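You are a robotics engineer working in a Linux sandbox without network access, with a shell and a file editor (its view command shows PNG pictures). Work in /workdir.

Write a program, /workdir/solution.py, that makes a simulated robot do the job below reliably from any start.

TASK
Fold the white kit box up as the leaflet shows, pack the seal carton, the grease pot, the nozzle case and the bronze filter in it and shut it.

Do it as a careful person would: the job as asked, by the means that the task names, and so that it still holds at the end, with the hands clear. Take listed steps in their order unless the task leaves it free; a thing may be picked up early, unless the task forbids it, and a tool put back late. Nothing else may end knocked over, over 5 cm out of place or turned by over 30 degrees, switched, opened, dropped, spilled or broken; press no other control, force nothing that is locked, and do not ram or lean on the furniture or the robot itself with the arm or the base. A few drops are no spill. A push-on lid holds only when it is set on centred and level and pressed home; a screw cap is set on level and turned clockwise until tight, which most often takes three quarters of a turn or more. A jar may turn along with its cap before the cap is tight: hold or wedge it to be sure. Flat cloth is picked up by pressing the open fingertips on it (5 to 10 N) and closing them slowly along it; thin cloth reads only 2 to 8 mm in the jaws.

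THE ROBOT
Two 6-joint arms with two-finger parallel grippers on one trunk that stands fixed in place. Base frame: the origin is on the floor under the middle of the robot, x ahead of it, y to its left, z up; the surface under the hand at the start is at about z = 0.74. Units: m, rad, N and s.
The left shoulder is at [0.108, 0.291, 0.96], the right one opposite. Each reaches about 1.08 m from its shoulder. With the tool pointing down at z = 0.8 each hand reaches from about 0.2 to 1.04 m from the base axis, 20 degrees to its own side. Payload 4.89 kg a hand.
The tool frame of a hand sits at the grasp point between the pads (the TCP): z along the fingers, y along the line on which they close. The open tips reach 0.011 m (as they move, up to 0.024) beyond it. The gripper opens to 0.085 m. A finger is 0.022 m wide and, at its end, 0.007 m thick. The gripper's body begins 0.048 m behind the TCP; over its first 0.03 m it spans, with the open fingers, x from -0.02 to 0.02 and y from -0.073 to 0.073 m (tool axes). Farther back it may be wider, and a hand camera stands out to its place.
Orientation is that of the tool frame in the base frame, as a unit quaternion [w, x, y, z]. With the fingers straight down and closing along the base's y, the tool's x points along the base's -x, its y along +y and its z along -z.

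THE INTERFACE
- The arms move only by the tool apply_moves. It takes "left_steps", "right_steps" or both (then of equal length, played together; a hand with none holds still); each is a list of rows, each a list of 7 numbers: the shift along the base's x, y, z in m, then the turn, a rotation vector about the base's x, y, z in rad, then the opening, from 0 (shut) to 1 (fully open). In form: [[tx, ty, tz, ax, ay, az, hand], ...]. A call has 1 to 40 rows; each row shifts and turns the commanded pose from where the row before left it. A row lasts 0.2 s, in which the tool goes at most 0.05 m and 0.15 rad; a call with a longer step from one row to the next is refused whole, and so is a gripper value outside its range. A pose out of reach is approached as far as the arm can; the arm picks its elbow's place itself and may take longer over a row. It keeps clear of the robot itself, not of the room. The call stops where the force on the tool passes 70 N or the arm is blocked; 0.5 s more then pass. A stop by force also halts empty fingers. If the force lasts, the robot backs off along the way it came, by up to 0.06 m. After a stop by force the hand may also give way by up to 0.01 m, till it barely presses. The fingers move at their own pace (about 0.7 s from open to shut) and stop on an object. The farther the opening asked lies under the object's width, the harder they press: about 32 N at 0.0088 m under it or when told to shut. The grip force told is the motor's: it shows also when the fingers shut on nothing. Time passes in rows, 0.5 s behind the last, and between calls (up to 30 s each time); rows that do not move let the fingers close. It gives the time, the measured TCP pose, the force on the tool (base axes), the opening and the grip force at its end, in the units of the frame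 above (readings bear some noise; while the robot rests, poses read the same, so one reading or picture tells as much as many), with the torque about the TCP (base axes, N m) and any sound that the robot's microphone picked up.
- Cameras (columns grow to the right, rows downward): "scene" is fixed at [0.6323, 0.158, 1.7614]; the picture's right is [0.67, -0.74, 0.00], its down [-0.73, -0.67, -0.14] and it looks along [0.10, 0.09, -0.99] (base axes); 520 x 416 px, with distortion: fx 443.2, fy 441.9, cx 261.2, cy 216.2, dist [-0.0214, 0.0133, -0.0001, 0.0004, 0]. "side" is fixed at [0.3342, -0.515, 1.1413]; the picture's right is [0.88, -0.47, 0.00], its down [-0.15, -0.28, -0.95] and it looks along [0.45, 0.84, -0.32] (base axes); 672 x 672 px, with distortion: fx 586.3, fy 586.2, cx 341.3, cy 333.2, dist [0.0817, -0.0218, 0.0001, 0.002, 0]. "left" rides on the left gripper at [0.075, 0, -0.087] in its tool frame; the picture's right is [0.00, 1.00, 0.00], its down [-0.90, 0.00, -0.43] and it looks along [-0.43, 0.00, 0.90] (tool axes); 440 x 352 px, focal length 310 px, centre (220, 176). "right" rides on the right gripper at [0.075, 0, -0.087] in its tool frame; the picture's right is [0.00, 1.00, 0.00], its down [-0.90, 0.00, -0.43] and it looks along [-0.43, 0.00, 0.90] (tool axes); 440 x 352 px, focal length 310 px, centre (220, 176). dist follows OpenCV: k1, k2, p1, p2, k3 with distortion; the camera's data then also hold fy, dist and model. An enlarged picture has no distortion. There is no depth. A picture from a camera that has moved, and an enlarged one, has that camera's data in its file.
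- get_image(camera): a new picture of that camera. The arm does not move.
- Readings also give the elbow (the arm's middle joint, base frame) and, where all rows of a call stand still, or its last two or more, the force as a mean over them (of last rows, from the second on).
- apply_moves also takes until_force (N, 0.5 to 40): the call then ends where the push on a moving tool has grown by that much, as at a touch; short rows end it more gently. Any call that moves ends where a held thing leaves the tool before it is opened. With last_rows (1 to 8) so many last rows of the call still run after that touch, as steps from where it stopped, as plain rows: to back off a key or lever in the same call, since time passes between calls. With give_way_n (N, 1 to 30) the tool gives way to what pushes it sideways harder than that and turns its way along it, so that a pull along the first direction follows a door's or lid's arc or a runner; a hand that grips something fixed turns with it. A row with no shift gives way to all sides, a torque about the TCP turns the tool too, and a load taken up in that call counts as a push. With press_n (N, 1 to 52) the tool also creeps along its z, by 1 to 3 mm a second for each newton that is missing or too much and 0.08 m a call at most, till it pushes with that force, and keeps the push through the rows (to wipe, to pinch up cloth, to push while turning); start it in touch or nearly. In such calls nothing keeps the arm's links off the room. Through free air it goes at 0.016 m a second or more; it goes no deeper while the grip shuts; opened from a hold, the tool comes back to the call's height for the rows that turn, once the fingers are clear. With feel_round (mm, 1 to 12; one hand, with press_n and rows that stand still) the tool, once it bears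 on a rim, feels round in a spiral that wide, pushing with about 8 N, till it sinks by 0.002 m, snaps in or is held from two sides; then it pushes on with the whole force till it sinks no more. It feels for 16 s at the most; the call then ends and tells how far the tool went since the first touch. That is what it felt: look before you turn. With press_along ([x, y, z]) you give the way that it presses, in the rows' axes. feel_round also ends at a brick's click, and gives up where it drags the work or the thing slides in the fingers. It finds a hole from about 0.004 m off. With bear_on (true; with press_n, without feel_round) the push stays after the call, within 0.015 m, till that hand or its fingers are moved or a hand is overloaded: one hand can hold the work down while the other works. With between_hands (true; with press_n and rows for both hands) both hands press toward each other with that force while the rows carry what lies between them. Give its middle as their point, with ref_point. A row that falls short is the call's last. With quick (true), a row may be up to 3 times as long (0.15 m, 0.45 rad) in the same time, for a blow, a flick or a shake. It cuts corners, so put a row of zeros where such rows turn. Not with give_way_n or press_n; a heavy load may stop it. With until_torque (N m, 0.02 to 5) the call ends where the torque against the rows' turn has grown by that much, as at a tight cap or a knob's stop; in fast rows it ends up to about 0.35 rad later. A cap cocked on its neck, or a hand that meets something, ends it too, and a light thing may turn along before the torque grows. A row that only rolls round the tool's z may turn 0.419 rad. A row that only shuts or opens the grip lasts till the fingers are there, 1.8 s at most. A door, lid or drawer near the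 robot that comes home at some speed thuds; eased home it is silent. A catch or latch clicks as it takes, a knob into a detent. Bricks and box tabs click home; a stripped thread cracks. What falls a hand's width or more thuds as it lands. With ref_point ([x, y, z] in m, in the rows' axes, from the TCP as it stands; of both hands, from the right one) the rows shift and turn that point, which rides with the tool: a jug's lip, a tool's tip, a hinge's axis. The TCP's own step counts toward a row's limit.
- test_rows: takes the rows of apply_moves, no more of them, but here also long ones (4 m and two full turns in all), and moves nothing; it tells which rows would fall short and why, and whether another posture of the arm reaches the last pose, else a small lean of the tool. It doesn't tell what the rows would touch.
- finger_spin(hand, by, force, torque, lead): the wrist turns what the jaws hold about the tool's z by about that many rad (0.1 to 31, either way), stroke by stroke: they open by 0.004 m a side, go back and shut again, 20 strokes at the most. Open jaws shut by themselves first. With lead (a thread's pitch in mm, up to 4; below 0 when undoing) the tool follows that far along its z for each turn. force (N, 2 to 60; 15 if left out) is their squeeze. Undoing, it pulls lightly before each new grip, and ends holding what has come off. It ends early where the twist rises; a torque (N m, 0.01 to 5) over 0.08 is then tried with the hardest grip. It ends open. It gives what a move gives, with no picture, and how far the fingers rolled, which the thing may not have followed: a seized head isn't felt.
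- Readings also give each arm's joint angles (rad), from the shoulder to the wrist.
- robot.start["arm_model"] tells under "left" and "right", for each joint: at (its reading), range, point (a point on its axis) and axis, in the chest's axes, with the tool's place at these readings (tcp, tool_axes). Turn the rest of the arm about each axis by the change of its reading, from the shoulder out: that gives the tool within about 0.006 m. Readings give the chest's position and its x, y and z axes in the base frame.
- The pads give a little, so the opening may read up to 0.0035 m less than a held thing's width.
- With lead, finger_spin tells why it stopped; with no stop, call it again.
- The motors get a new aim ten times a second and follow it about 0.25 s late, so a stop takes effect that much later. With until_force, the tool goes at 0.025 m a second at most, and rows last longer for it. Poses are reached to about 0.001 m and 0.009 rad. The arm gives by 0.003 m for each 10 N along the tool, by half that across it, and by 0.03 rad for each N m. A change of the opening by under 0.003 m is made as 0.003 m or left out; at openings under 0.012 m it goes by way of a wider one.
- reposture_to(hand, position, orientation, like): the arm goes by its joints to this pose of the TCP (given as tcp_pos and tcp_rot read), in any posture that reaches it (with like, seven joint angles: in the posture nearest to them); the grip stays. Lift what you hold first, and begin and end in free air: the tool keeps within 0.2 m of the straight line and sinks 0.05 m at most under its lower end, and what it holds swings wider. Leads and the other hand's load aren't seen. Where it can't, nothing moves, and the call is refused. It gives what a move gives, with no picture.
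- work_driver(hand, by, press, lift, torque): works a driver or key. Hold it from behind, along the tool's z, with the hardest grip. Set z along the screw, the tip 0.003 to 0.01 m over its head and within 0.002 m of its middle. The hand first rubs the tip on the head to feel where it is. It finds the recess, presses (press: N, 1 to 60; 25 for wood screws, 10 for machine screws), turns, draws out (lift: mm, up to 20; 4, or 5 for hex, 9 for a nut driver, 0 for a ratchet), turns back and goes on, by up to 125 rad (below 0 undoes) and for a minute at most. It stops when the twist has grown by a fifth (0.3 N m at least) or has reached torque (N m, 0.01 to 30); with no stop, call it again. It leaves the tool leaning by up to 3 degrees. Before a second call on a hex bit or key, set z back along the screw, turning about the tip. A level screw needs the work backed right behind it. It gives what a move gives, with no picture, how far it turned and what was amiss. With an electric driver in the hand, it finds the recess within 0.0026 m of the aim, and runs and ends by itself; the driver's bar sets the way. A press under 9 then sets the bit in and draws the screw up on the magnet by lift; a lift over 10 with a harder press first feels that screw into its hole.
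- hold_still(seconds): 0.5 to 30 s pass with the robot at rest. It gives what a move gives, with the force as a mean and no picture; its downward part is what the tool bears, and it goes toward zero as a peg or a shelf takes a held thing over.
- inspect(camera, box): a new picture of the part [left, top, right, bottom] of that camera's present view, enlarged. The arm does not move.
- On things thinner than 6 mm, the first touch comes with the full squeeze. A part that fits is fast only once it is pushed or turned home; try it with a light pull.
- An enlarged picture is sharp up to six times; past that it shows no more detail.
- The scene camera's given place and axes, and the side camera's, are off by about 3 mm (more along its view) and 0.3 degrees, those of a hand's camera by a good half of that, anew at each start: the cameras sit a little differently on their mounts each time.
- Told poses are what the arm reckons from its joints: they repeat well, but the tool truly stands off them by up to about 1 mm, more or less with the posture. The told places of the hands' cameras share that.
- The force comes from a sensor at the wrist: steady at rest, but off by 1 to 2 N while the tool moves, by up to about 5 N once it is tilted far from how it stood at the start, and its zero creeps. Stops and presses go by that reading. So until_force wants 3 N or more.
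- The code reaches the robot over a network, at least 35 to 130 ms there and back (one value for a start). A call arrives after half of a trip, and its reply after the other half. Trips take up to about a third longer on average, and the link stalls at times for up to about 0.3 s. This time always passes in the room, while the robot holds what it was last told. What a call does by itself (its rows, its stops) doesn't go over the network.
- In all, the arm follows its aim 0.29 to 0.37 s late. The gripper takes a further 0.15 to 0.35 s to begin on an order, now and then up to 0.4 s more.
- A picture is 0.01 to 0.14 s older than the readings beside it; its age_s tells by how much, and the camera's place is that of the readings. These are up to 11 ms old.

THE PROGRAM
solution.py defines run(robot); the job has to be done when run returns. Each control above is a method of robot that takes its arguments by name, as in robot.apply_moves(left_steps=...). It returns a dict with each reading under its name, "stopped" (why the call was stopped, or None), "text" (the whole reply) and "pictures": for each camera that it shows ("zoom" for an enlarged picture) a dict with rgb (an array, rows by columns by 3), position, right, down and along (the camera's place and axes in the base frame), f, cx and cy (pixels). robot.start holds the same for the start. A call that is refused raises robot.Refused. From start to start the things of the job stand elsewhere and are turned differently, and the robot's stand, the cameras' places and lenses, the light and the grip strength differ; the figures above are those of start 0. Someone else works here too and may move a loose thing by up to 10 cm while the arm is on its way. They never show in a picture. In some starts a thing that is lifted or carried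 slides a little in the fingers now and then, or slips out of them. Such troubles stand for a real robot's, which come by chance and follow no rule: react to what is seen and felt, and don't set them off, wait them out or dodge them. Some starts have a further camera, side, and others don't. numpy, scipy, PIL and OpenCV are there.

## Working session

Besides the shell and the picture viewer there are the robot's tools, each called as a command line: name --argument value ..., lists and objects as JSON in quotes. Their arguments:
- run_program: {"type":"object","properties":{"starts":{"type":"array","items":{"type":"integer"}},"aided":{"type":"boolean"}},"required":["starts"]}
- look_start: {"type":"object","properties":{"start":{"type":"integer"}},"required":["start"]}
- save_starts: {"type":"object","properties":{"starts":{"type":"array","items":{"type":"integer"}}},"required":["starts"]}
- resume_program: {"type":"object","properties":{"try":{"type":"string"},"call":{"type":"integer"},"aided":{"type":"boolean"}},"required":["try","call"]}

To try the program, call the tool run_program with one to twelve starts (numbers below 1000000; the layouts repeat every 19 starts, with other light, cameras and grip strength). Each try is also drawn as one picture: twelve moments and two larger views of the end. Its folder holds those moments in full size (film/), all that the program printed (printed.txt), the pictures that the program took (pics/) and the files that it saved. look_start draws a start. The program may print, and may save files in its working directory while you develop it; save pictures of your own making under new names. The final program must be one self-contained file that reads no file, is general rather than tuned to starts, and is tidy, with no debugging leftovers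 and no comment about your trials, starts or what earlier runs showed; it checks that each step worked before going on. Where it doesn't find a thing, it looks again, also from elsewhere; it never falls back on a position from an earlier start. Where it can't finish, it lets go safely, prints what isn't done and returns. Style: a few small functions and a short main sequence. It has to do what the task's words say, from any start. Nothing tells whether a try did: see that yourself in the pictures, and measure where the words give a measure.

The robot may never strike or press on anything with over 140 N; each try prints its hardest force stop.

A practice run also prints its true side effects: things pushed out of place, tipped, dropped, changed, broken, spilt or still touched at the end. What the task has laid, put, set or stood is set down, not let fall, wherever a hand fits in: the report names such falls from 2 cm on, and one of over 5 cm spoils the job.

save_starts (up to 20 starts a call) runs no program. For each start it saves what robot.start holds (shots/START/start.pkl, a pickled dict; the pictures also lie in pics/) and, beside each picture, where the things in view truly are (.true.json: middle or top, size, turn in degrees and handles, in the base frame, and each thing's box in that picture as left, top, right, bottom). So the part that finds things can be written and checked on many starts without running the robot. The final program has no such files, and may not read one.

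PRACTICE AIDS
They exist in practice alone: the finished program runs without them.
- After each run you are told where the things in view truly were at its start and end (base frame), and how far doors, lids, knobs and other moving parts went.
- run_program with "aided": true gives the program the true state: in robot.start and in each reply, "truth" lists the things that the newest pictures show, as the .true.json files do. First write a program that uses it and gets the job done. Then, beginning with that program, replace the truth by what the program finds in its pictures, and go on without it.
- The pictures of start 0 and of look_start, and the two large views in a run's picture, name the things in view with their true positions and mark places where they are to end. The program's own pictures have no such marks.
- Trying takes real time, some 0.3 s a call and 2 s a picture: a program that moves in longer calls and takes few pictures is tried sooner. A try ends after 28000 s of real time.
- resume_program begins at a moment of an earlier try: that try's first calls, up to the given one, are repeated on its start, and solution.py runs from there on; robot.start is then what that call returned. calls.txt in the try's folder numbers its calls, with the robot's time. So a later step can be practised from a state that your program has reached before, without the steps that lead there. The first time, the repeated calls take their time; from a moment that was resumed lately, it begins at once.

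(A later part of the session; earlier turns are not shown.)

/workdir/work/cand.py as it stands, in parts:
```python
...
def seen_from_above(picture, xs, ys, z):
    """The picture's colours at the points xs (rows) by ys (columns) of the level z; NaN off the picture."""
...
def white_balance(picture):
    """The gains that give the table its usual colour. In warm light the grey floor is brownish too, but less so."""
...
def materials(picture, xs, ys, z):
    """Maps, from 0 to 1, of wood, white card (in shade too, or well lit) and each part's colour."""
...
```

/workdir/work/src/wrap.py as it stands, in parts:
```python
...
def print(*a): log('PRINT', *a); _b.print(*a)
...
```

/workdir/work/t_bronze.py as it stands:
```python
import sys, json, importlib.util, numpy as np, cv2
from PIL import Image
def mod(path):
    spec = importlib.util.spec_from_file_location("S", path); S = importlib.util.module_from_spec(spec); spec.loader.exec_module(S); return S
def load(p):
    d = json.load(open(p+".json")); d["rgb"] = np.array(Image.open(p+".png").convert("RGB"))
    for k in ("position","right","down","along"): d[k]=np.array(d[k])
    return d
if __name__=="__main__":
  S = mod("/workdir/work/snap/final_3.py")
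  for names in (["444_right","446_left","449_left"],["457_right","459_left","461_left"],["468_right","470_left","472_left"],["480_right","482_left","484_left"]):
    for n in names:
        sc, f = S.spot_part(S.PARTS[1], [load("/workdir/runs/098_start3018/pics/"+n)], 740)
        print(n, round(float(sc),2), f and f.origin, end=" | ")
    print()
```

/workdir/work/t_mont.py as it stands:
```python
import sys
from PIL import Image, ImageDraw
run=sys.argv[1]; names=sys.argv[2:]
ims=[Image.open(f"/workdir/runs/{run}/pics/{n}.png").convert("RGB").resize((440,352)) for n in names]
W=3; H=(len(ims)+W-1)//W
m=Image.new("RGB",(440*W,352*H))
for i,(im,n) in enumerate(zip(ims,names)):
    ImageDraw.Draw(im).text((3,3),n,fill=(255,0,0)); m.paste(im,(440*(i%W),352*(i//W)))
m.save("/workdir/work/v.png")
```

run_program --starts '[4009,4010,4011,4012,4022,4023,4024,4025,4026,4027]'

```text
start 4009: the program ran to its end; ended at 1164 s after 484 calls; force stops 0; side effects: none; picture: runs/100_start4009/film.png
truly, at the start (base frame, m): white kit box middle [0.767, 0.197, 0.741], turned -105.0 degrees; seal carton middle [0.62, 0.364, 0.749], turned 58.0 degrees; white kit box inside top [0.769, 0.197, 0.743], turned -105.0 degrees; grease pot middle [0.652, 0.436, 0.75], turned 3.0 degrees; nozzle case middle [0.678, 0.017, 0.749], turned -26.0 degrees; bronze filter middle [0.843, 0.004, 0.751], turned 7.0 degrees; green primer bottle middle [0.603, -0.132, 0.777], turned 22.0 degrees; blue flush bottle middle [0.603, -0.074, 0.782], turned 22.0 degrees; yellow oil bottle middle [0.603, -0.19, 0.779], turned 22.0 degrees; purple threadlocker bottle middle [0.603, -0.248, 0.775], turned 22.0 degrees; red sealant bottle middle [0.603, -0.306, 0.775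], turned 22.0 degrees; black caddy middle [0.785, -0.19, 0.753], turned 0.0 degrees; white kit box left front ear middle [0.706, 0.326, 0.741], turned to -0.0 degrees (shut 90.0, open 0.0); white kit box inner wall middle [0.632, 0.234, 0.741], turned to 0.0 degrees (shut 90.0, open 0.0); white kit box wall top middle [0.656, 0.228, 0.741], turned to -0.0 degrees (shut 90.0, open 0.0); white kit box right front ear middle [0.649, 0.118, 0.741], turned to -0.0 degrees (shut 90.0, open 0.0)
truly, at the end (base frame, m): white kit box middle [0.639, 0.163, 0.741], turned -91.0 degrees; seal carton middle [0.617, 0.196, 0.752], turned 0.0 degrees; white kit box inside top [0.64, 0.163, 0.743], turned -91.0 degrees; grease pot middle [0.675, 0.196, 0.753], turned -43.0 degrees; nozzle case middle [0.623, 0.124, 0.752], turned 0.0 degrees; bronze filter middle [0.679, 0.123, 0.754], turned 119.0 degrees; yellow oil bottle middle [0.603, -0.19, 0.779], turned 22.0 degrees; purple threadlocker bottle middle [0.603, -0.248, 0.775], turned 22.0 degrees; green primer bottle middle [0.603, -0.132, 0.777], turned 22.0 degrees; red sealant bottle middle [0.603, -0.306, 0.775], turned 22.0 degrees; white kit box left front ear middle [0.573, 0.223, 0.763], turned to 89.5 degrees (shut 90.0, open 0.0); blue flush bottle middle [0.603, -0.074, 0.782], turned 22.0 degrees; white kit box wall top middle [0.573, 0.163, 0.785], turned to 88.0 degrees (shut 90.0, open 0.0); white kit box left side middle [0.64, 0.249, 0.763], turned to 89.4 degrees (shut 90.0, open 0.0); white kit box left lid wing middle [0.644, 0.244, 0.767], turned to 93.3 degrees (shut 90.0, open 0.0); white kit box front wall middle [0.569, 0.163, 0.763], turned to 89.3 degrees (shut 90.0, open 0.0)
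truly, parts that move: white kit box left front ear turns from 90 (shut) to 0 (open) degrees: -0 at the start, -39.5 to 168.5 on the way, 89.5 at the end; white kit box inner wall turns from 90 (shut) to 0 (open) degrees: 0 at the start, 0 to 108.5 on the way, 91.1 at the end; white kit box wall top turns from 90 (shut) to 0 (open) degrees: -0 at the start, -0.4 to 96.8 on the way, 88 at the end; white kit box right front ear turns from 90 (shut) to 0 (open) degrees: -0 at the start, -28.2 to 168.2 on the way, 89.5 at the end; white kit box front wall turns from 90 (shut) to 0 (open) degrees: -0 at the start, -0.1 to 89.9 on the way, 89.3 at the end; white kit box left side turns from 90 (shut) to 0 (open) degrees: 0 at the start, 0 to 149.2 on the way, 89.4 at the end; white kit box left back ear turns from 90 (shut) to 0 (open) degrees: 0 at the start, -39.4 to 168.9 on the way, 89.3 at the end; white kit box right side turns from 90 (shut) to 0 (open) degrees: 0 at the start, 0 to 146.6 on the way, 89.3 at the end
Trouble (set the parts aside): the bronze filter is not where it was.
Trouble (fold the left wing up): the flap slipped off the fingers.
The box is folded, packed and shut.

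start 4010: the program ran to its end; ended at 1100 s after 470 calls; force stops 0; side effects: none; picture: runs/100_start4010/film.png
truly, at the start (base frame, m): white kit box middle [0.673, 0.153, 0.741], turned -117.0 degrees; seal carton middle [0.888, 0.272, 0.749], turned 16.0 degrees; white kit box inside top [0.674, 0.153, 0.743], turned -117.0 degrees; grease pot middle [0.634, 0.423, 0.75], turned 2.0 degrees; nozzle case middle [0.572, -0.04, 0.749], turned -50.0 degrees; bronze filter middle [0.679, -0.049, 0.751], turned -1.0 degrees; blue flush bottle middle [0.553, -0.124, 0.782], turned 22.0 degrees; green primer bottle middle [0.553, -0.182, 0.777], turned 22.0 degrees; yellow oil bottle middle [0.553, -0.24, 0.779], turned 22.0 degrees; white kit box right side middle [0.624, 0.057, 0.741], turned to 0.0 degrees (shut 90.0, open 0.0); white kit box right back ear middle [0.705, 0.017, 0.741], turned to 0.0 degrees (shut 90.0, open 0.0); black caddy middle [0.735, -0.24, 0.753], turned 0.0 degrees; purple threadlocker bottle middle [0.553, -0.298, 0.775], turned 22.0 degrees; white kit box right front ear middle [0.541, 0.098, 0.741], turned to -0.0 degrees (shut 90.0, open 0.0); white kit box right lid wing middle [0.789, -0.015, 0.741], turned to 0.0 degrees (shut 90.0, open 0.0); white kit box left front ear middle [0.638, 0.292, 0.741], turned to -0.0 degrees (shut 90.0, open 0.0)
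truly, at the end (base frame, m): white kit box middle [0.589, 0.165, 0.741], turned -91.0 degrees; seal carton middle [0.568, 0.199, 0.752], turned 0.0 degrees; white kit box inside top [0.591, 0.165, 0.743], turned -91.0 degrees; grease pot middle [0.626, 0.199, 0.753], turned -44.0 degrees; nozzle case middle [0.571, 0.127, 0.752], turned 180.0 degrees; bronze filter middle [0.63, 0.126, 0.754], turned -45.0 degrees; yellow oil bottle middle [0.553, -0.24, 0.779], turned 22.0 degrees; green primer bottle middle [0.553, -0.182, 0.777], turned 22.0 degrees; purple threadlocker bottle middle [0.553, -0.298, 0.775], turned 22.0 degrees; blue flush bottle middle [0.553, -0.124, 0.782], turned 22.0 degrees; white kit box left front ear middle [0.524, 0.226, 0.763], turned to 89.5 degrees (shut 90.0, open 0.0); red sealant bottle middle [0.553, -0.356, 0.775], turned 22.0 degrees; white kit box left side middle [0.591, 0.251, 0.763], turned to 89.7 degrees (shut 90.0, open 0.0); white kit box left lid wing middle [0.595, 0.246, 0.768], turned to 93.1 degrees (shut 90.0, open 0.0); white kit box wall top middle [0.523, 0.166, 0.785], turned to 88.8 degrees (shut 90.0, open 0.0); white kit box front wall middle [0.52, 0.166, 0.763], turned to 89.3 degrees (shut 90.0, open 0.0)
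truly, parts that move: white kit box right side turns from 90 (shut) to 0 (open) degrees: 0 at the start, 0 to 146.9 on the way, 89.1 at the end; white kit box right back ear turns from 90 (shut) to 0 (open) degrees: 0 at the start, -29.4 to 168.8 on the way, 89.3 at the end; white kit box right front ear turns from 90 (shut) to 0 (open) degrees: -0 at the start, -29.5 to 168.6 on the way, 89.5 at the end; white kit box right lid wing turns from 90 (shut) to 0 (open) degrees: 0 at the start, 0 to 172 on the way, 94.9 at the end; white kit box left front ear turns from 90 (shut) to 0 (open) degrees: -0 at the start, -43.9 to 167.2 on the way, 89.5 at the end; white kit box inner wall turns from 90 (shut) to 0 (open) degrees: 0 at the start, -0.4 to 108.8 on the way, 90.2 at the end; white kit box wall top turns from 90 (shut) to 0 (open) degrees: -0 at the start, -0.9 to 97.2 on the way, 88.8 at the end; white kit box front wall turns from 90 (shut) to 0 (open) degrees: -0 at the start, -0.1 to 89.9 on the way, 89.3 at the end
Trouble (set the parts aside): the bronze filter is not where it was.
The box is folded, packed and shut.

start 4011: the program ran to its end; ended at 1041 s after 446 calls; force stops 0; side effects: none; picture: runs/100_start4011/film.png
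truly, at the start (base frame, m): white kit box middle [0.66, 0.184, 0.741], turned -87.0 degrees; seal carton middle [0.603, 0.348, 0.749], turned 41.0 degrees; white kit box inside top [0.662, 0.184, 0.743], turned -87.0 degrees; grease pot middle [0.544, 0.423, 0.75], turned 160.0 degrees; nozzle case middle [0.755, -0.027, 0.749], turned -154.0 degrees; bronze filter middle [0.603, -0.001, 0.751], turned 156.0 degrees; blue flush bottle middle [0.503, -0.074, 0.782], turned 22.0 degrees; green primer bottle middle [0.503, -0.132, 0.777], turned 22.0 degrees; yellow oil bottle middle [0.503, -0.19, 0.779], turned 22.0 degrees; purple threadlocker bottle middle [0.503, -0.248, 0.775], turned 22.0 degrees; black caddy middle [0.685, -0.19, 0.753], turned 0.0 degrees; white kit box left front ear middle [0.561, 0.287, 0.741], turned to -0.0 degrees (shut 90.0, open 0.0); white kit box left side middle [0.654, 0.292, 0.741], turned to 0.0 degrees (shut 90.0, open 0.0); red sealant bottle middle [0.503, -0.306, 0.775], turned 22.0 degrees; white kit box right front ear middle [0.573, 0.071, 0.741], turned to -0.0 degrees (shut 90.0, open 0.0); white kit box left back ear middle [0.744, 0.297, 0.741], turned to 0.0 degrees (shut 90.0, open 0.0)
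truly, at the end (base frame, m): white kit box middle [0.536, 0.163, 0.741], turned -91.0 degrees; seal carton middle [0.519, 0.199, 0.752], turned -1.0 degrees; white kit box inside top [0.537, 0.163, 0.743], turned -91.0 degrees; grease pot middle [0.573, 0.197, 0.753], turned -171.0 degrees; nozzle case middle [0.522, 0.124, 0.752], turned -1.0 degrees; bronze filter middle [0.575, 0.125, 0.754], turned 155.0 degrees; yellow oil bottle middle [0.503, -0.19, 0.779], turned 22.0 degrees; purple threadlocker bottle middle [0.503, -0.248, 0.775], turned 22.0 degrees; green primer bottle middle [0.503, -0.132, 0.777], turned 22.0 degrees; red sealant bottle middle [0.503, -0.306, 0.775], turned 22.0 degrees; white kit box left front ear middle [0.471, 0.224, 0.763], turned to 89.5 degrees (shut 90.0, open 0.0); white kit box left lid wing middle [0.541, 0.244, 0.769], turned to 94.0 degrees (shut 90.0, open 0.0); blue flush bottle middle [0.503, -0.074, 0.782], turned 22.0 degrees; white kit box left side middle [0.537, 0.25, 0.763], turned to 89.7 degrees (shut 90.0, open 0.0); white kit box wall top middle [0.469, 0.165, 0.785], turned to 89.8 degrees (shut 90.0, open 0.0); white kit box lid flap middle [0.478, 0.165, 0.768], turned to 86.6 degrees (shut 90.0, open 0.0)
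truly, parts that move: white kit box left front ear turns from 90 (shut) to 0 (open) degrees: -0 at the start, -40.9 to 168.6 on the way, 89.5 at the end; white kit box left side turns from 90 (shut) to 0 (open) degrees: 0 at the start, 0 to 149.5 on the way, 89.7 at the end; white kit box right front ear turns from 90 (shut) to 0 (open) degrees: -0 at the start, -38.3 to 167.8 on the way, 89.5 at the end; white kit box left back ear turns from 90 (shut) to 0 (open) degrees: 0 at the start, -40.8 to 168.2 on the way, 89.3 at the end; white kit box inner wall turns from 90 (shut) to 0 (open) degrees: 0 at the start, 0 to 109.2 on the way, 89.2 at the end; white kit box wall top turns from 90 (shut) to 0 (open) degrees: -0 at the start, -0.1 to 97 on the way, 89.8 at the end; white kit box front wall turns from 90 (shut) to 0 (open) degrees: -0 at the start, -0.1 to 89.9 on the way, 89.3 at the end; white kit box right side turns from 90 (shut) to 0 (open) degrees: 0 at the start, 0 to 148.9 on the way, 89.6 at the end
The box is folded, packed and shut.

start 4012: the program ran to its end; ended at 1109 s after 486 calls; force stops 0; side effects: none; picture: runs/100_start4012/film.png
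truly, at the start (base frame, m): white kit box middle [0.56, 0.115, 0.741], turned -75.0 degrees; seal carton middle [0.511, 0.365, 0.749], turned 91.0 degrees; white kit box inside top [0.561, 0.116, 0.743], turned -75.0 degrees; grease pot middle [0.409, 0.296, 0.75], turned -128.0 degrees; nozzle case middle [0.596, -0.065, 0.749], turned -88.0 degrees; bronze filter middle [0.529, -0.059, 0.751], turned 28.0 degrees; blue flush bottle middle [0.403, -0.124, 0.782], turned 22.0 degrees; green primer bottle middle [0.403, -0.182, 0.777], turned 22.0 degrees; black caddy middle [0.585, -0.24, 0.753], turned 0.0 degrees; white kit box right front ear middle [0.497, -0.013, 0.741], turned to -0.0 degrees (shut 90.0, open 0.0); white kit box right side middle [0.587, 0.011, 0.741], turned to 0.0 degrees (shut 90.0, open 0.0); yellow oil bottle middle [0.403, -0.24, 0.779], turned 22.0 degrees; white kit box left side middle [0.532, 0.22, 0.741], turned to 0.0 degrees (shut 90.0, open 0.0); white kit box right back ear middle [0.674, 0.033, 0.741], turned to 0.0 degrees (shut 90.0, open 0.0); purple threadlocker bottle middle [0.403, -0.298, 0.775], turned 22.0 degrees; white kit box left front ear middle [0.443, 0.196, 0.741], turned to -0.0 degrees (shut 90.0, open 0.0)
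truly, at the end (base frame, m): white kit box middle [0.496, 0.163, 0.741], turned -91.0 degrees; seal carton middle [0.48, 0.197, 0.752], turned -1.0 degrees; white kit box inside top [0.498, 0.163, 0.743], turned -91.0 degrees; grease pot middle [0.535, 0.198, 0.753], turned -129.0 degrees; nozzle case middle [0.482, 0.126, 0.752], turned 179.0 degrees; bronze filter middle [0.539, 0.126, 0.754], turned 14.0 degrees; yellow oil bottle middle [0.403, -0.24, 0.779], turned 22.0 degrees; green primer bottle middle [0.403, -0.182, 0.777], turned 22.0 degrees; purple threadlocker bottle middle [0.403, -0.298, 0.775], turned 22.0 degrees; blue flush bottle middle [0.403, -0.124, 0.782], turned 22.0 degrees; white kit box left lid wing middle [0.502, 0.244, 0.768], turned to 93.5 degrees (shut 90.0, open 0.0); white kit box left side middle [0.498, 0.25, 0.763], turned to 89.8 degrees (shut 90.0, open 0.0); black caddy middle [0.585, -0.24, 0.753], turned 0.0 degrees; red sealant bottle middle [0.403, -0.356, 0.775], turned 22.0 degrees; white kit box left front ear middle [0.432, 0.224, 0.763], turned to 89.5 degrees (shut 90.0, open 0.0); white kit box wall top middle [0.43, 0.164, 0.784], turned to 92.5 degrees (shut 90.0, open 0.0)
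truly, parts that move: white kit box right front ear turns from 90 (shut) to 0 (open) degrees: -0 at the start, -34.1 to 168.4 on the way, 89.5 at the end; white kit box right side turns from 90 (shut) to 0 (open) degrees: 0 at the start, 0 to 147.9 on the way, 89.4 at the end; white kit box left side turns from 90 (shut) to 0 (open) degrees: 0 at the start, -0.1 to 151 on the way, 89.8 at the end; white kit box right back ear turns from 90 (shut) to 0 (open) degrees: 0 at the start, -34.1 to 168.4 on the way, 89.3 at the end; white kit box left front ear turns from 90 (shut) to 0 (open) degrees: -0 at the start, -46.7 to 167.8 on the way, 89.5 at the end; white kit box left back ear turns from 90 (shut) to 0 (open) degrees: 0 at the start, -46.7 to 167.3 on the way, 89.3 at the end; white kit box front wall turns from 90 (shut) to 0 (open) degrees: -0 at the start, -0 to 89.9 on the way, 89.3 at the end; white kit box wall top turns from 90 (shut) to 0 (open) degrees: -0 at the start, -0 to 96.4 on the way, 92.5 at the end
Trouble (set the parts aside): stopped in row 5 (left hand): the held thing left the tool; the commanded pose is now the measured one.
Trouble (set the parts aside): the bronze filter is not where it was.
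Trouble (pack the parts): stopped in row 22 (left hand): the held thing left the tool; the commanded pose is now the measured one.
The box is folded, packed and shut.

start 4022: the program ran to its end; ended at 1154 s after 481 calls; force stops 0; side effects: none; picture: runs/100_start4022/film.png
truly, at the start (base frame, m): white kit box middle [0.837, 0.146, 0.742], turned 71.0 degrees; seal carton middle [0.692, 0.394, 0.749], turned 32.0 degrees; white kit box inside top [0.835, 0.147, 0.743], turned 71.0 degrees; grease pot middle [0.901, 0.353, 0.75], turned 134.0 degrees; nozzle case middle [0.683, -0.038, 0.749], turned 120.0 degrees; bronze filter middle [0.792, -0.012, 0.751], turned 145.0 degrees; blue flush bottle middle [0.603, -0.124, 0.782], turned 22.0 degrees; green primer bottle middle [0.603, -0.182, 0.777], turned 22.0 degrees; white kit box right lid wing middle [0.7, 0.297, 0.741], turned to 0.0 degrees (shut 90.0, open 0.0); yellow oil bottle middle [0.603, -0.24, 0.779], turned 22.0 degrees; purple threadlocker bottle middle [0.603, -0.298, 0.775], turned 22.0 degrees; white kit box lid flap middle [0.594, 0.23, 0.741], turned to 0.0 degrees (shut 90.0, open 0.0); white kit box right back ear middle [0.787, 0.278, 0.742], turned to 0.0 degrees (shut 90.0, open 0.0); white kit box lid middle [0.67, 0.204, 0.741], turned to 0.0 degrees (shut 90.0, open 0.0); red sealant bottle middle [0.603, -0.356, 0.775], turned 22.0 degrees; white kit box back wall middle [0.751, 0.176, 0.742], turned to -0.0 degrees (shut 90.0, open 0.0)
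truly, at the end (base frame, m): white kit box middle [0.637, 0.16, 0.741], turned -88.0 degrees; seal carton middle [0.621, 0.193, 0.752], turned 2.0 degrees; white kit box inside top [0.639, 0.16, 0.743], turned -88.0 degrees; grease pot middle [0.677, 0.194, 0.753], turned 140.0 degrees; nozzle case middle [0.63, 0.121, 0.752], turned 2.0 degrees; bronze filter middle [0.683, 0.124, 0.754], turned 141.0 degrees; yellow oil bottle middle [0.603, -0.24, 0.779], turned 22.0 degrees; green primer bottle middle [0.603, -0.182, 0.777], turned 22.0 degrees; purple threadlocker bottle middle [0.603, -0.298, 0.775], turned 22.0 degrees; blue flush bottle middle [0.603, -0.124, 0.782], turned 22.0 degrees; white kit box left front ear middle [0.57, 0.217, 0.763], turned to 89.5 degrees (shut 90.0, open 0.0); red sealant bottle middle [0.603, -0.356, 0.775], turned 22.0 degrees; white kit box wall top middle [0.571, 0.158, 0.785], turned to 88.5 degrees (shut 90.0, open 0.0); white kit box left side middle [0.635, 0.246, 0.763], turned to 89.8 degrees (shut 90.0, open 0.0); white kit box left lid wing middle [0.639, 0.241, 0.768], turned to 93.5 degrees (shut 90.0, open 0.0); white kit box front wall middle [0.568, 0.158, 0.763], turned to 89.3 degrees (shut 90.0, open 0.0)
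truly, parts that move: white kit box right lid wing turns from 90 (shut) to 0 (open) degrees: 0 at the start, 0 to 172 on the way, 96.1 at the end; white kit box lid flap turns from 90 (shut) to 0 (open) degrees: 0 at the start, 0 to 108.7 on the way, 86.2 at the end; white kit box right back ear turns from 90 (shut) to 0 (open) degrees: 0 at the start, -27.9 to 171 on the way, 89.3 at the end; white kit box lid turns from 90 (shut) to 0 (open) degrees: 0 at the start, -11.6 to 93.2 on the way, 93.2 at the end; white kit box back wall turns from 90 (shut) to 0 (open) degrees: -0 at the start, -0.2 to 90.6 on the way, 87.1 at the end; white kit box left lid wing turns from 90 (shut) to 0 (open) degrees: 0 at the start, 0 to 172 on the way, 93.5 at the end; white kit box left back ear turns from 90 (shut) to 0 (open) degrees: 0 at the start, -53.1 to 166.9 on the way, 89.3 at the end; white kit box right side turns from 90 (shut) to 0 (open) degrees: -0 at the start, -0 to 146.5 on the way, 89.1 at the end
Trouble (set the parts aside): stopped in row 11 (left hand): the held thing left the tool; the commanded pose is now the measured one.
The box is folded, packed and shut.

start 4023: the program ran to its end; ended at 582 s after 236 calls; force stops 0; side effects: none; picture: runs/100_start4023/film.png
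truly, at the start (base frame, m): white kit box middle [0.707, 0.187, 0.741], turned -93.0 degrees; seal carton middle [0.729, 0.395, 0.749], turned 36.0 degrees; white kit box inside top [0.709, 0.187, 0.743], turned -93.0 degrees; grease pot middle [0.558, 0.447, 0.75], turned -159.0 degrees; nozzle case middle [0.54, 0.001, 0.749], turned -64.0 degrees; bronze filter middle [0.595, -0.074, 0.751], turned -8.0 degrees; blue flush bottle middle [0.553, -0.124, 0.782], turned 22.0 degrees; green primer bottle middle [0.553, -0.182, 0.777], turned 22.0 degrees; yellow oil bottle middle [0.553, -0.24, 0.779], turned 22.0 degrees; purple threadlocker bottle middle [0.553, -0.298, 0.775], turned 22.0 degrees; black caddy middle [0.735, -0.24, 0.753], turned 0.0 degrees; white kit box right front ear middle [0.608, 0.085, 0.741], turned to -0.0 degrees (shut 90.0, open 0.0); white kit box left front ear middle [0.621, 0.3, 0.741], turned to -0.0 degrees (shut 90.0, open 0.0); red sealant bottle middle [0.553, -0.356, 0.775], turned 22.0 degrees; white kit box right side middle [0.701, 0.079, 0.741], turned to 0.0 degrees (shut 90.0, open 0.0); white kit box inner wall middle [0.567, 0.195, 0.741], turned to 0.0 degrees (shut 90.0, open 0.0)
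truly, at the end (base frame, m): white kit box middle [0.584, 0.16, 0.741], turned -90.0 degrees; seal carton middle [0.729, 0.395, 0.749], turned 36.0 degrees; white kit box inside top [0.586, 0.16, 0.743], turned -90.0 degrees; grease pot middle [0.558, 0.447, 0.75], turned -159.0 degrees; nozzle case middle [0.633, 0.407, 0.749], turned -90.0 degrees; bronze filter middle [0.831, 0.408, 0.751], turned 37.0 degrees; yellow oil bottle middle [0.553, -0.24, 0.779], turned 22.0 degrees; green primer bottle middle [0.553, -0.182, 0.777], turned 22.0 degrees; white kit box left front ear middle [0.492, 0.255, 0.763], turned to -17.2 degrees (shut 90.0, open 0.0); purple threadlocker bottle middle [0.553, -0.298, 0.775], turned 22.0 degrees; blue flush bottle middle [0.553, -0.124, 0.782], turned 22.0 degrees; red sealant bottle middle [0.553, -0.356, 0.775], turned 22.0 degrees; white kit box left side middle [0.584, 0.248, 0.763], turned to 87.9 degrees (shut 90.0, open 0.0); white kit box inner wall middle [0.444, 0.16, 0.742], turned to -0.0 degrees (shut 90.0, open 0.0); white kit box wall top middle [0.469, 0.16, 0.742], turned to -0.0 degrees (shut 90.0, open 0.0); white kit box front wall middle [0.493, 0.16, 0.742], turned to 0.1 degrees (shut 90.0, open 0.0)
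truly, parts that move: white kit box right front ear turns from 90 (shut) to 0 (open) degrees: -0 at the start, -59.2 to 169.8 on the way, 91.4 at the end; white kit box left front ear turns from 90 (shut) to 0 (open) degrees: -0 at the start, -36.3 to 0.1 on the way, -17.2 at the end; white kit box right side turns from 90 (shut) to 0 (open) degrees: 0 at the start, 0 to 154.6 on the way, 92.1 at the end; white kit box inner wall turns from 90 (shut) to 0 (open) degrees: 0 at the start, 0 to 0 on the way, -0 at the end; white kit box wall top turns from 90 (shut) to 0 (open) degrees: -0 at the start, -0 to -0 on the way, -0 at the end; white kit box front wall turns from 90 (shut) to 0 (open) degrees: -0 at the start, -0 to 0.1 on the way, 0.1 at the end; white kit box left side turns from 90 (shut) to 0 (open) degrees: 0 at the start, 0 to 148.4 on the way, 87.9 at the end; white kit box left back ear turns from 90 (shut) to 0 (open) degrees: 0 at the start, -36.2 to 1.4 on the way, -17.3 at the end
Not done: fold the right ears in, and all that follows it.

start 4024: the program ran to its end; ended at 1089 s after 458 calls; force stops 0; side effects: none; picture: runs/100_start4024/film.png
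truly, at the start (base frame, m): white kit box middle [0.724, 0.149, 0.741], turned -57.0 degrees; seal carton middle [0.624, 0.361, 0.749], turned -20.0 degrees; white kit box inside top [0.725, 0.149, 0.743], turned -57.0 degrees; grease pot middle [0.753, 0.409, 0.75], turned -43.0 degrees; nozzle case middle [0.707, -0.032, 0.751], turned 66.0 degrees; bronze filter middle [0.82, -0.014, 0.751], turned -148.0 degrees; green primer bottle middle [0.603, -0.132, 0.777], turned 22.0 degrees; blue flush bottle middle [0.603, -0.074, 0.782], turned 22.0 degrees; yellow oil bottle middle [0.603, -0.19, 0.779], turned 22.0 degrees; purple threadlocker bottle middle [0.603, -0.248, 0.775], turned 22.0 degrees; red sealant bottle middle [0.603, -0.306, 0.775], turned 22.0 degrees; white kit box left side middle [0.665, 0.239, 0.741], turned to 0.0 degrees (shut 90.0, open 0.0); white kit box left back ear middle [0.741, 0.288, 0.741], turned to 0.0 degrees (shut 90.0, open 0.0); black caddy middle [0.785, -0.19, 0.753], turned 0.0 degrees; white kit box right front ear middle [0.705, 0.007, 0.741], turned to -0.0 degrees (shut 90.0, open 0.0); white kit box inner wall middle [0.606, 0.073, 0.741], turned to -0.0 degrees (shut 90.0, open 0.0)
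truly, at the end (base frame, m): white kit box middle [0.641, 0.163, 0.741], turned -89.0 degrees; seal carton middle [0.618, 0.198, 0.752], turned 2.0 degrees; white kit box inside top [0.642, 0.163, 0.743], turned -89.0 degrees; grease pot middle [0.673, 0.199, 0.753], turned -41.0 degrees; nozzle case middle [0.628, 0.126, 0.752], turned 2.0 degrees; bronze filter middle [0.683, 0.127, 0.754], turned -147.0 degrees; yellow oil bottle middle [0.603, -0.19, 0.779], turned 22.0 degrees; purple threadlocker bottle middle [0.603, -0.248, 0.775], turned 22.0 degrees; green primer bottle middle [0.603, -0.132, 0.777], turned 22.0 degrees; red sealant bottle middle [0.603, -0.306, 0.775], turned 22.0 degrees; white kit box left front ear middle [0.573, 0.221, 0.763], turned to 89.5 degrees (shut 90.0, open 0.0); blue flush bottle middle [0.603, -0.074, 0.782], turned 22.0 degrees; white kit box wall top middle [0.575, 0.161, 0.785], turned to 87.2 degrees (shut 90.0, open 0.0); white kit box left side middle [0.638, 0.25, 0.763], turned to 89.0 degrees (shut 90.0, open 0.0); white kit box left lid wing middle [0.643, 0.244, 0.769], turned to 93.0 degrees (shut 90.0, open 0.0); white kit box front wall middle [0.571, 0.161, 0.763], turned to 89.3 degrees (shut 90.0, open 0.0)
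truly, parts that move: white kit box left side turns from 90 (shut) to 0 (open) degrees: 0 at the start, 0 to 146.6 on the way, 89 at the end; white kit box left back ear turns from 90 (shut) to 0 (open) degrees: 0 at the start, -28 to 167.8 on the way, 89.3 at the end; white kit box right front ear turns from 90 (shut) to 0 (open) degrees: -0 at the start, -28.2 to 167.7 on the way, 89.5 at the end; white kit box inner wall turns from 90 (shut) to 0 (open) degrees: -0 at the start, -0.2 to 108.3 on the way, 91.8 at the end; white kit box left front ear turns from 90 (shut) to 0 (open) degrees: -0 at the start, -28 to 168.8 on the way, 89.5 at the end; white kit box wall top turns from 90 (shut) to 0 (open) degrees: -0 at the start, -0.7 to 97.3 on the way, 87.2 at the end; white kit box front wall turns from 90 (shut) to 0 (open) degrees: -0 at the start, -0.1 to 90 on the way, 89.3 at the end; white kit box left lid wing turns from 90 (shut) to 0 (open) degrees: 0 at the start, 0 to 172 on the way, 93 at the end
Trouble (set the parts aside): the seal carton is not held squarely.
The box is folded, packed and shut.

start 4025: the program ran to its end; ended at 1103 s after 463 calls; force stops 0; side effects: none; picture: runs/100_start4025/film.png
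truly, at the start (base frame, m): white kit box middle [0.658, 0.165, 0.741], turned -81.0 degrees; seal carton middle [0.609, 0.364, 0.749], turned 140.0 degrees; white kit box inside top [0.659, 0.165, 0.743], turned -81.0 degrees; grease pot middle [0.787, 0.354, 0.75], turned 123.0 degrees; nozzle case middle [0.74, -0.039, 0.749], turned -138.0 degrees; bronze filter middle [0.874, -0.071, 0.751], turned 142.0 degrees; white kit box left side middle [0.64, 0.271, 0.741], turned to 0.0 degrees (shut 90.0, open 0.0); white kit box left front ear middle [0.548, 0.256, 0.741], turned to -0.0 degrees (shut 90.0, open 0.0); white kit box left back ear middle [0.729, 0.286, 0.741], turned to 0.0 degrees (shut 90.0, open 0.0); blue flush bottle middle [0.603, -0.124, 0.782], turned 22.0 degrees; green primer bottle middle [0.603, -0.182, 0.777], turned 22.0 degrees; yellow oil bottle middle [0.603, -0.24, 0.779], turned 22.0 degrees; white kit box left lid wing middle [0.818, 0.29, 0.741], turned to 0.0 degrees (shut 90.0, open 0.0); white kit box front wall middle [0.568, 0.15, 0.741], turned to -0.0 degrees (shut 90.0, open 0.0); white kit box back wall middle [0.747, 0.179, 0.741], turned to -0.0 degrees (shut 90.0, open 0.0); purple threadlocker bottle middle [0.603, -0.298, 0.775], turned 22.0 degrees
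truly, at the end (base frame, m): white kit box middle [0.636, 0.166, 0.741], turned -90.0 degrees; seal carton middle [0.618, 0.199, 0.752], turned -180.0 degrees; white kit box inside top [0.638, 0.166, 0.743], turned -90.0 degrees; grease pot middle [0.673, 0.198, 0.753], turned 123.0 degrees; nozzle case middle [0.623, 0.127, 0.752], turned 180.0 degrees; bronze filter middle [0.677, 0.128, 0.754], turned -153.0 degrees; yellow oil bottle middle [0.603, -0.24, 0.779], turned 22.0 degrees; green primer bottle middle [0.603, -0.182, 0.777], turned 22.0 degrees; purple threadlocker bottle middle [0.603, -0.298, 0.775], turned 22.0 degrees; blue flush bottle middle [0.603, -0.124, 0.782], turned 22.0 degrees; white kit box left front ear middle [0.57, 0.226, 0.763], turned to 89.5 degrees (shut 90.0, open 0.0); red sealant bottle middle [0.603, -0.356, 0.775], turned 22.0 degrees; white kit box wall top middle [0.57, 0.166, 0.785], turned to 88.0 degrees (shut 90.0, open 0.0); white kit box left side middle [0.636, 0.253, 0.763], turned to 89.7 degrees (shut 90.0, open 0.0); white kit box left lid wing middle [0.64, 0.247, 0.769], turned to 93.3 degrees (shut 90.0, open 0.0); white kit box front wall middle [0.567, 0.166, 0.763], turned to 89.3 degrees (shut 90.0, open 0.0)
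truly, parts that move: white kit box left side turns from 90 (shut) to 0 (open) degrees: 0 at the start, 0 to 150.7 on the way, 89.7 at the end; white kit box left front ear turns from 90 (shut) to 0 (open) degrees: -0 at the start, -45.6 to 166.9 on the way, 89.5 at the end; white kit box left back ear turns from 90 (shut) to 0 (open) degrees: 0 at the start, -45.5 to 166.7 on the way, 89.3 at the end; white kit box left lid wing turns from 90 (shut) to 0 (open) degrees: 0 at the start, 0 to 172 on the way, 93.3 at the end; white kit box front wall turns from 90 (shut) to 0 (open) degrees: -0 at the start, -0.1 to 90 on the way, 89.3 at the end; white kit box back wall turns from 90 (shut) to 0 (open) degrees: -0 at the start, -0.2 to 90.6 on the way, 87 at the end; white kit box inner wall turns from 90 (shut) to 0 (open) degrees: -0 at the start, -0.1 to 108.6 on the way, 91 at the end; white kit box wall top turns from 90 (shut) to 0 (open) degrees: -0 at the start, -0.5 to 97.1 on the way, 88 at the end
Trouble (pack the parts): stopped in row 5 (left hand): the held thing left the tool; the commanded pose is now the measured one.
The box is folded, packed and shut.

start 4026: the program ran to its end; ended at 1103 s after 449 calls; force stops 0; side effects: none; picture: runs/100_start4026/film.png
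truly, at the start (base frame, m): white kit box middle [0.583, 0.12, 0.742], turned -103.0 degrees; seal carton middle [0.771, 0.373, 0.749], turned -167.0 degrees; white kit box inside top [0.585, 0.12, 0.743], turned -103.0 degrees; grease pot middle [0.549, 0.325, 0.75], turned 158.0 degrees; nozzle case middle [0.641, -0.082, 0.749], turned -134.0 degrees; bronze filter middle [0.517, -0.045, 0.751], turned -103.0 degrees; blue flush bottle middle [0.503, -0.124, 0.782], turned 22.0 degrees; green primer bottle middle [0.503, -0.182, 0.777], turned 22.0 degrees; yellow oil bottle middle [0.503, -0.24, 0.779], turned 22.0 degrees; white kit box right side middle [0.558, 0.015, 0.742], turned to -0.0 degrees (shut 90.0, open 0.0); white kit box right back ear middle [0.646, -0.005, 0.742], turned to 0.0 degrees (shut 90.0, open 0.0); white kit box right front ear middle [0.468, 0.037, 0.742], turned to -0.0 degrees (shut 90.0, open 0.0); black caddy middle [0.685, -0.24, 0.753], turned 0.0 degrees; purple threadlocker bottle middle [0.503, -0.298, 0.775], turned 22.0 degrees; white kit box left front ear middle [0.518, 0.247, 0.742], turned to -0.0 degrees (shut 90.0, open 0.0); white kit box right lid wing middle [0.735, -0.016, 0.741], turned to 0.0 degrees (shut 90.0, open 0.0)
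truly, at the end (base frame, m): white kit box middle [0.536, 0.161, 0.741], turned -91.0 degrees; seal carton middle [0.519, 0.197, 0.752], turned 179.0 degrees; white kit box inside top [0.538, 0.161, 0.743], turned -91.0 degrees; grease pot middle [0.576, 0.195, 0.753], turned 141.0 degrees; nozzle case middle [0.522, 0.123, 0.752], turned 180.0 degrees; bronze filter middle [0.579, 0.121, 0.754], turned -104.0 degrees; yellow oil bottle middle [0.503, -0.24, 0.779], turned 22.0 degrees; green primer bottle middle [0.503, -0.182, 0.777], turned 22.0 degrees; purple threadlocker bottle middle [0.503, -0.298, 0.775], turned 22.0 degrees; blue flush bottle middle [0.503, -0.124, 0.782], turned 22.0 degrees; red sealant bottle middle [0.503, -0.356, 0.775], turned 22.0 degrees; white kit box left front ear middle [0.471, 0.222, 0.763], turned to 89.5 degrees (shut 90.0, open 0.0); white kit box left lid wing middle [0.541, 0.242, 0.768], turned to 93.7 degrees (shut 90.0, open 0.0); white kit box left side middle [0.537, 0.248, 0.763], turned to 89.6 degrees (shut 90.0, open 0.0); white kit box wall top middle [0.47, 0.162, 0.785], turned to 89.2 degrees (shut 90.0, open 0.0); white kit box lid flap middle [0.478, 0.162, 0.767], turned to 86.3 degrees (shut 90.0, open 0.0)
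truly, parts that move: white kit box right side turns from 90 (shut) to 0 (open) degrees: -0 at the start, -0 to 146.5 on the way, 89.1 at the end; white kit box right back ear turns from 90 (shut) to 0 (open) degrees: 0 at the start, -27.9 to 170.9 on the way, 89.3 at the end; white kit box right front ear turns from 90 (shut) to 0 (open) degrees: -0 at the start, -27.9 to 170.2 on the way, 89.5 at the end; white kit box left front ear turns from 90 (shut) to 0 (open) degrees: -0 at the start, -43.4 to 168.3 on the way, 89.5 at the end; white kit box right lid wing turns from 90 (shut) to 0 (open) degrees: 0 at the start, 0 to 172 on the way, 95.5 at the end; white kit box left side turns from 90 (shut) to 0 (open) degrees: -0 at the start, -0 to 150.2 on the way, 89.6 at the end; white kit box inner wall turns from 90 (shut) to 0 (open) degrees: 0 at the start, 0 to 109 on the way, 89.8 at the end; white kit box wall top turns from 90 (shut) to 0 (open) degrees: 0 at the start, -0.1 to 96.6 on the way, 89.2 at the end
The box is folded, packed and shut.

start 4027: the program ran to its end; ended at 1018 s after 443 calls; force stops 0; side effects: none; picture: runs/100_start4027/film.png
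truly, at the start (base frame, m): white kit box middle [0.665, 0.146, 0.741], turned -96.0 degrees; seal carton middle [0.789, 0.395, 0.749], turned 85.0 degrees; white kit box inside top [0.667, 0.145, 0.743], turned -96.0 degrees; grease pot middle [0.798, 0.299, 0.75], turned -1.0 degrees; nozzle case middle [0.572, -0.006, 0.749], turned -49.0 degrees; bronze filter middle [0.7, -0.01, 0.751], turned -74.0 degrees; blue flush bottle middle [0.553, -0.074, 0.782], turned 22.0 degrees; green primer bottle middle [0.553, -0.132, 0.777], turned 22.0 degrees; yellow oil bottle middle [0.553, -0.19, 0.779], turned 22.0 degrees; white kit box left front ear middle [0.585, 0.263, 0.741], turned to -0.0 degrees (shut 90.0, open 0.0); purple threadlocker bottle middle [0.553, -0.248, 0.775], turned 22.0 degrees; white kit box right front ear middle [0.561, 0.049, 0.741], turned to -0.0 degrees (shut 90.0, open 0.0); white kit box right side middle [0.653, 0.038, 0.741], turned to 0.0 degrees (shut 90.0, open 0.0); black caddy middle [0.735, -0.19, 0.753], turned 0.0 degrees; white kit box left side middle [0.677, 0.253, 0.741], turned to 0.0 degrees (shut 90.0, open 0.0); red sealant bottle middle [0.553, -0.306, 0.775], turned 22.0 degrees
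truly, at the end (base frame, m): white kit box middle [0.584, 0.162, 0.741], turned -91.0 degrees; seal carton middle [0.568, 0.196, 0.752], turned -1.0 degrees; white kit box inside top [0.585, 0.162, 0.743], turned -91.0 degrees; grease pot middle [0.621, 0.195, 0.753], turned -1.0 degrees; nozzle case middle [0.567, 0.125, 0.752], turned 179.0 degrees; bronze filter middle [0.625, 0.124, 0.754], turned -76.0 degrees; yellow oil bottle middle [0.553, -0.19, 0.779], turned 22.0 degrees; purple threadlocker bottle middle [0.553, -0.248, 0.775], turned 22.0 degrees; green primer bottle middle [0.553, -0.132, 0.777], turned 22.0 degrees; red sealant bottle middle [0.553, -0.306, 0.775], turned 22.0 degrees; white kit box left front ear middle [0.519, 0.223, 0.763], turned to 89.5 degrees (shut 90.0, open 0.0); blue flush bottle middle [0.553, -0.074, 0.782], turned 22.0 degrees; white kit box left side middle [0.585, 0.249, 0.763], turned to 89.8 degrees (shut 90.0, open 0.0); white kit box left lid wing middle [0.589, 0.243, 0.768], turned to 93.4 degrees (shut 90.0, open 0.0); white kit box wall top middle [0.517, 0.163, 0.785], turned to 89.4 degrees (shut 90.0, open 0.0); white kit box lid flap middle [0.526, 0.163, 0.767], turned to 86.5 degrees (shut 90.0, open 0.0)
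truly, parts that move: white kit box left front ear turns from 90 (shut) to 0 (open) degrees: -0 at the start, -49.4 to 168.4 on the way, 89.5 at the end; white kit box right front ear turns from 90 (shut) to 0 (open) degrees: -0 at the start, -27.9 to 168.9 on the way, 89.5 at the end; white kit box right side turns from 90 (shut) to 0 (open) degrees: 0 at the start, 0 to 146.5 on the way, 89.1 at the end; white kit box left side turns from 90 (shut) to 0 (open) degrees: 0 at the start, 0 to 151.8 on the way, 89.8 at the end; white kit box inner wall turns from 90 (shut) to 0 (open) degrees: 0 at the start, -0.4 to 108.6 on the way, 89.6 at the end; white kit box wall top turns from 90 (shut) to 0 (open) degrees: -0 at the start, -0.9 to 97.2 on the way, 89.4 at the end; white kit box front wall turns from 90 (shut) to 0 (open) degrees: -0 at the start, -0.1 to 89.9 on the way, 89.3 at the end; white kit box left back ear turns from 90 (shut) to 0 (open) degrees: 0 at the start, -49.3 to 168.9 on the way, 89.3 at the end
Trouble (set the parts aside): the seal carton is not where it was.
The box is folded, packed and shut.
```

```bash
cd /workdir/work; ls ../runs/100_start4023/pics | grep png | tail -14 | tr '\n' ' '; python3 t_mont.py 100_start4023 $(ls ../runs/100_start4023/pics | grep png | tail -10 | head -4 | sed 's/.png//') $(ls ../runs/100_start4023/pics | grep png | tail -2 | sed 's/.png//')
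```

```text
141_left.png 164_left.png 167_left.png 195_left.png 197_left.png 199_left.png 219_left.png 221_left.png 241_left.png 243_left.png 259_left.png 261_left.png 276_left.png 278_left.png 
```

View /workdir/work/v.png

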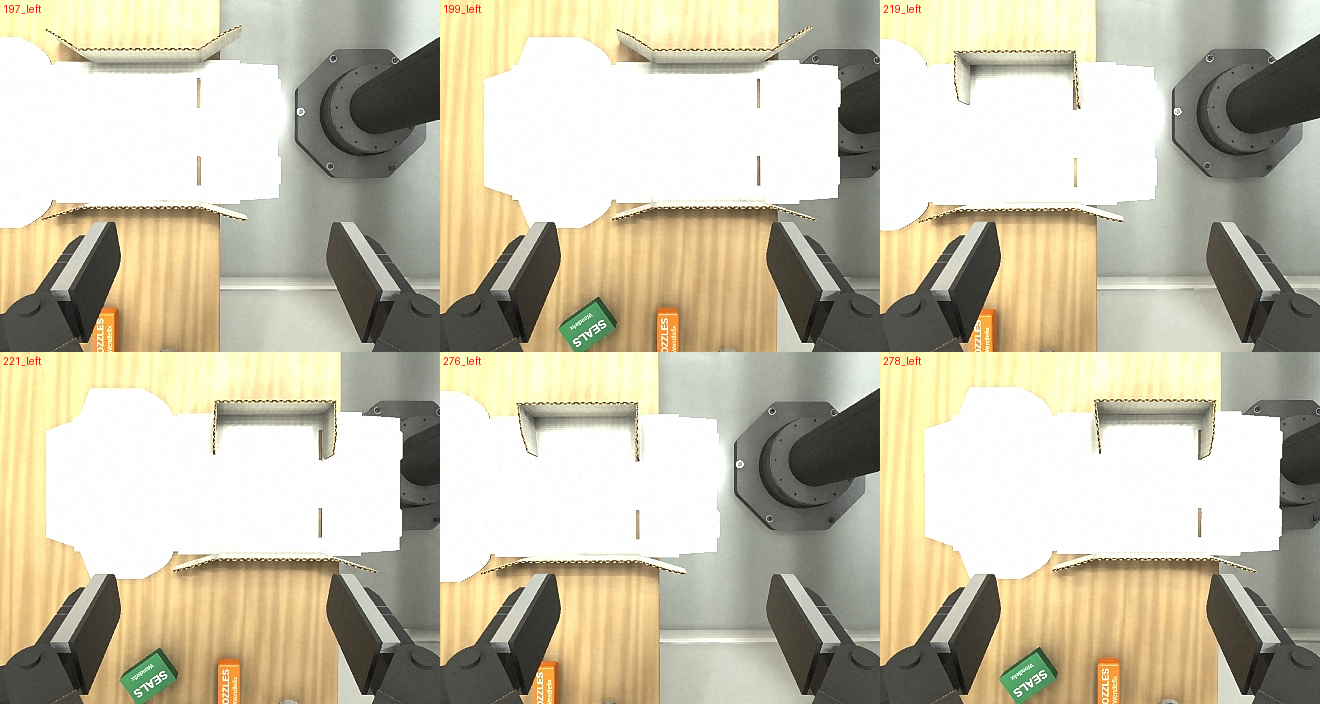

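```bash
cd /workdir/work; cat > t_col2.py <<'EOF'
import numpy as np
from t_bronze import mod, load
from PIL import Image
S=mod("cand.py")
p=load("/workdir/runs/100_start4023/pics/219_left"); im=np.float32(p["rgb"]); g=S.white_balance(p); print(S.WOOD/g)
for n,(x,y) in dict(w1=(120,15),w2=(205,30),w3=(208,52),w4=(60,30),w5=(150,280),w6=(190,240),wall=(130,58),base=(140,140),shade=(130,72),floor=(260,240)).items():
    c=im[y-1:y+2,x-1:x+2].mean((0,1)); r,gg,b=c*g+4
    print(n,c.round(), "cool %.2f"%(np.log(b/r)+.54), "cool_g %.2f"%(1.55*(np.log(b/gg)+.35)), "light %.2f"%((r+gg+b)/1000))
xs,ys=np.arange(450,800.),np.arange(-20,350.)
m=S.materials(p,xs,ys,740)
Image.fromarray(np.uint8(np.hstack([np.nan_to_num(S.seen_from_above(p,xs,ys,740)),255*np.dstack([m["wood"],m["white"],m["white"]])]))).save("v.png")
EOF
python3 t_col2.py
```

```text
[237. 200. 141.]
w1 [254. 254. 192.] cool 0.22 cool_g 0.10 light 0.56
w2 [255. 255. 232.] cool 0.40 cool_g 0.38 light 0.59
w3 [254. 253. 201.] cool 0.27 cool_g 0.17 light 0.57
w4 [254. 254. 203.] cool 0.27 cool_g 0.18 light 0.57
w5 [242. 204. 141.] cool -0.03 cool_g -0.03 light 0.47
w6 [255. 229. 166.] cool 0.08 cool_g 0.04 light 0.52
wall [227. 225. 199.] cool 0.37 cool_g 0.34 light 0.52
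base [254. 255. 255.] cool 0.50 cool_g 0.53 light 0.61
shade [207. 207. 187.] cool 0.40 cool_g 0.38 light 0.48
floor [197. 205. 190.] cool 0.46 cool_g 0.41 light 0.47
```

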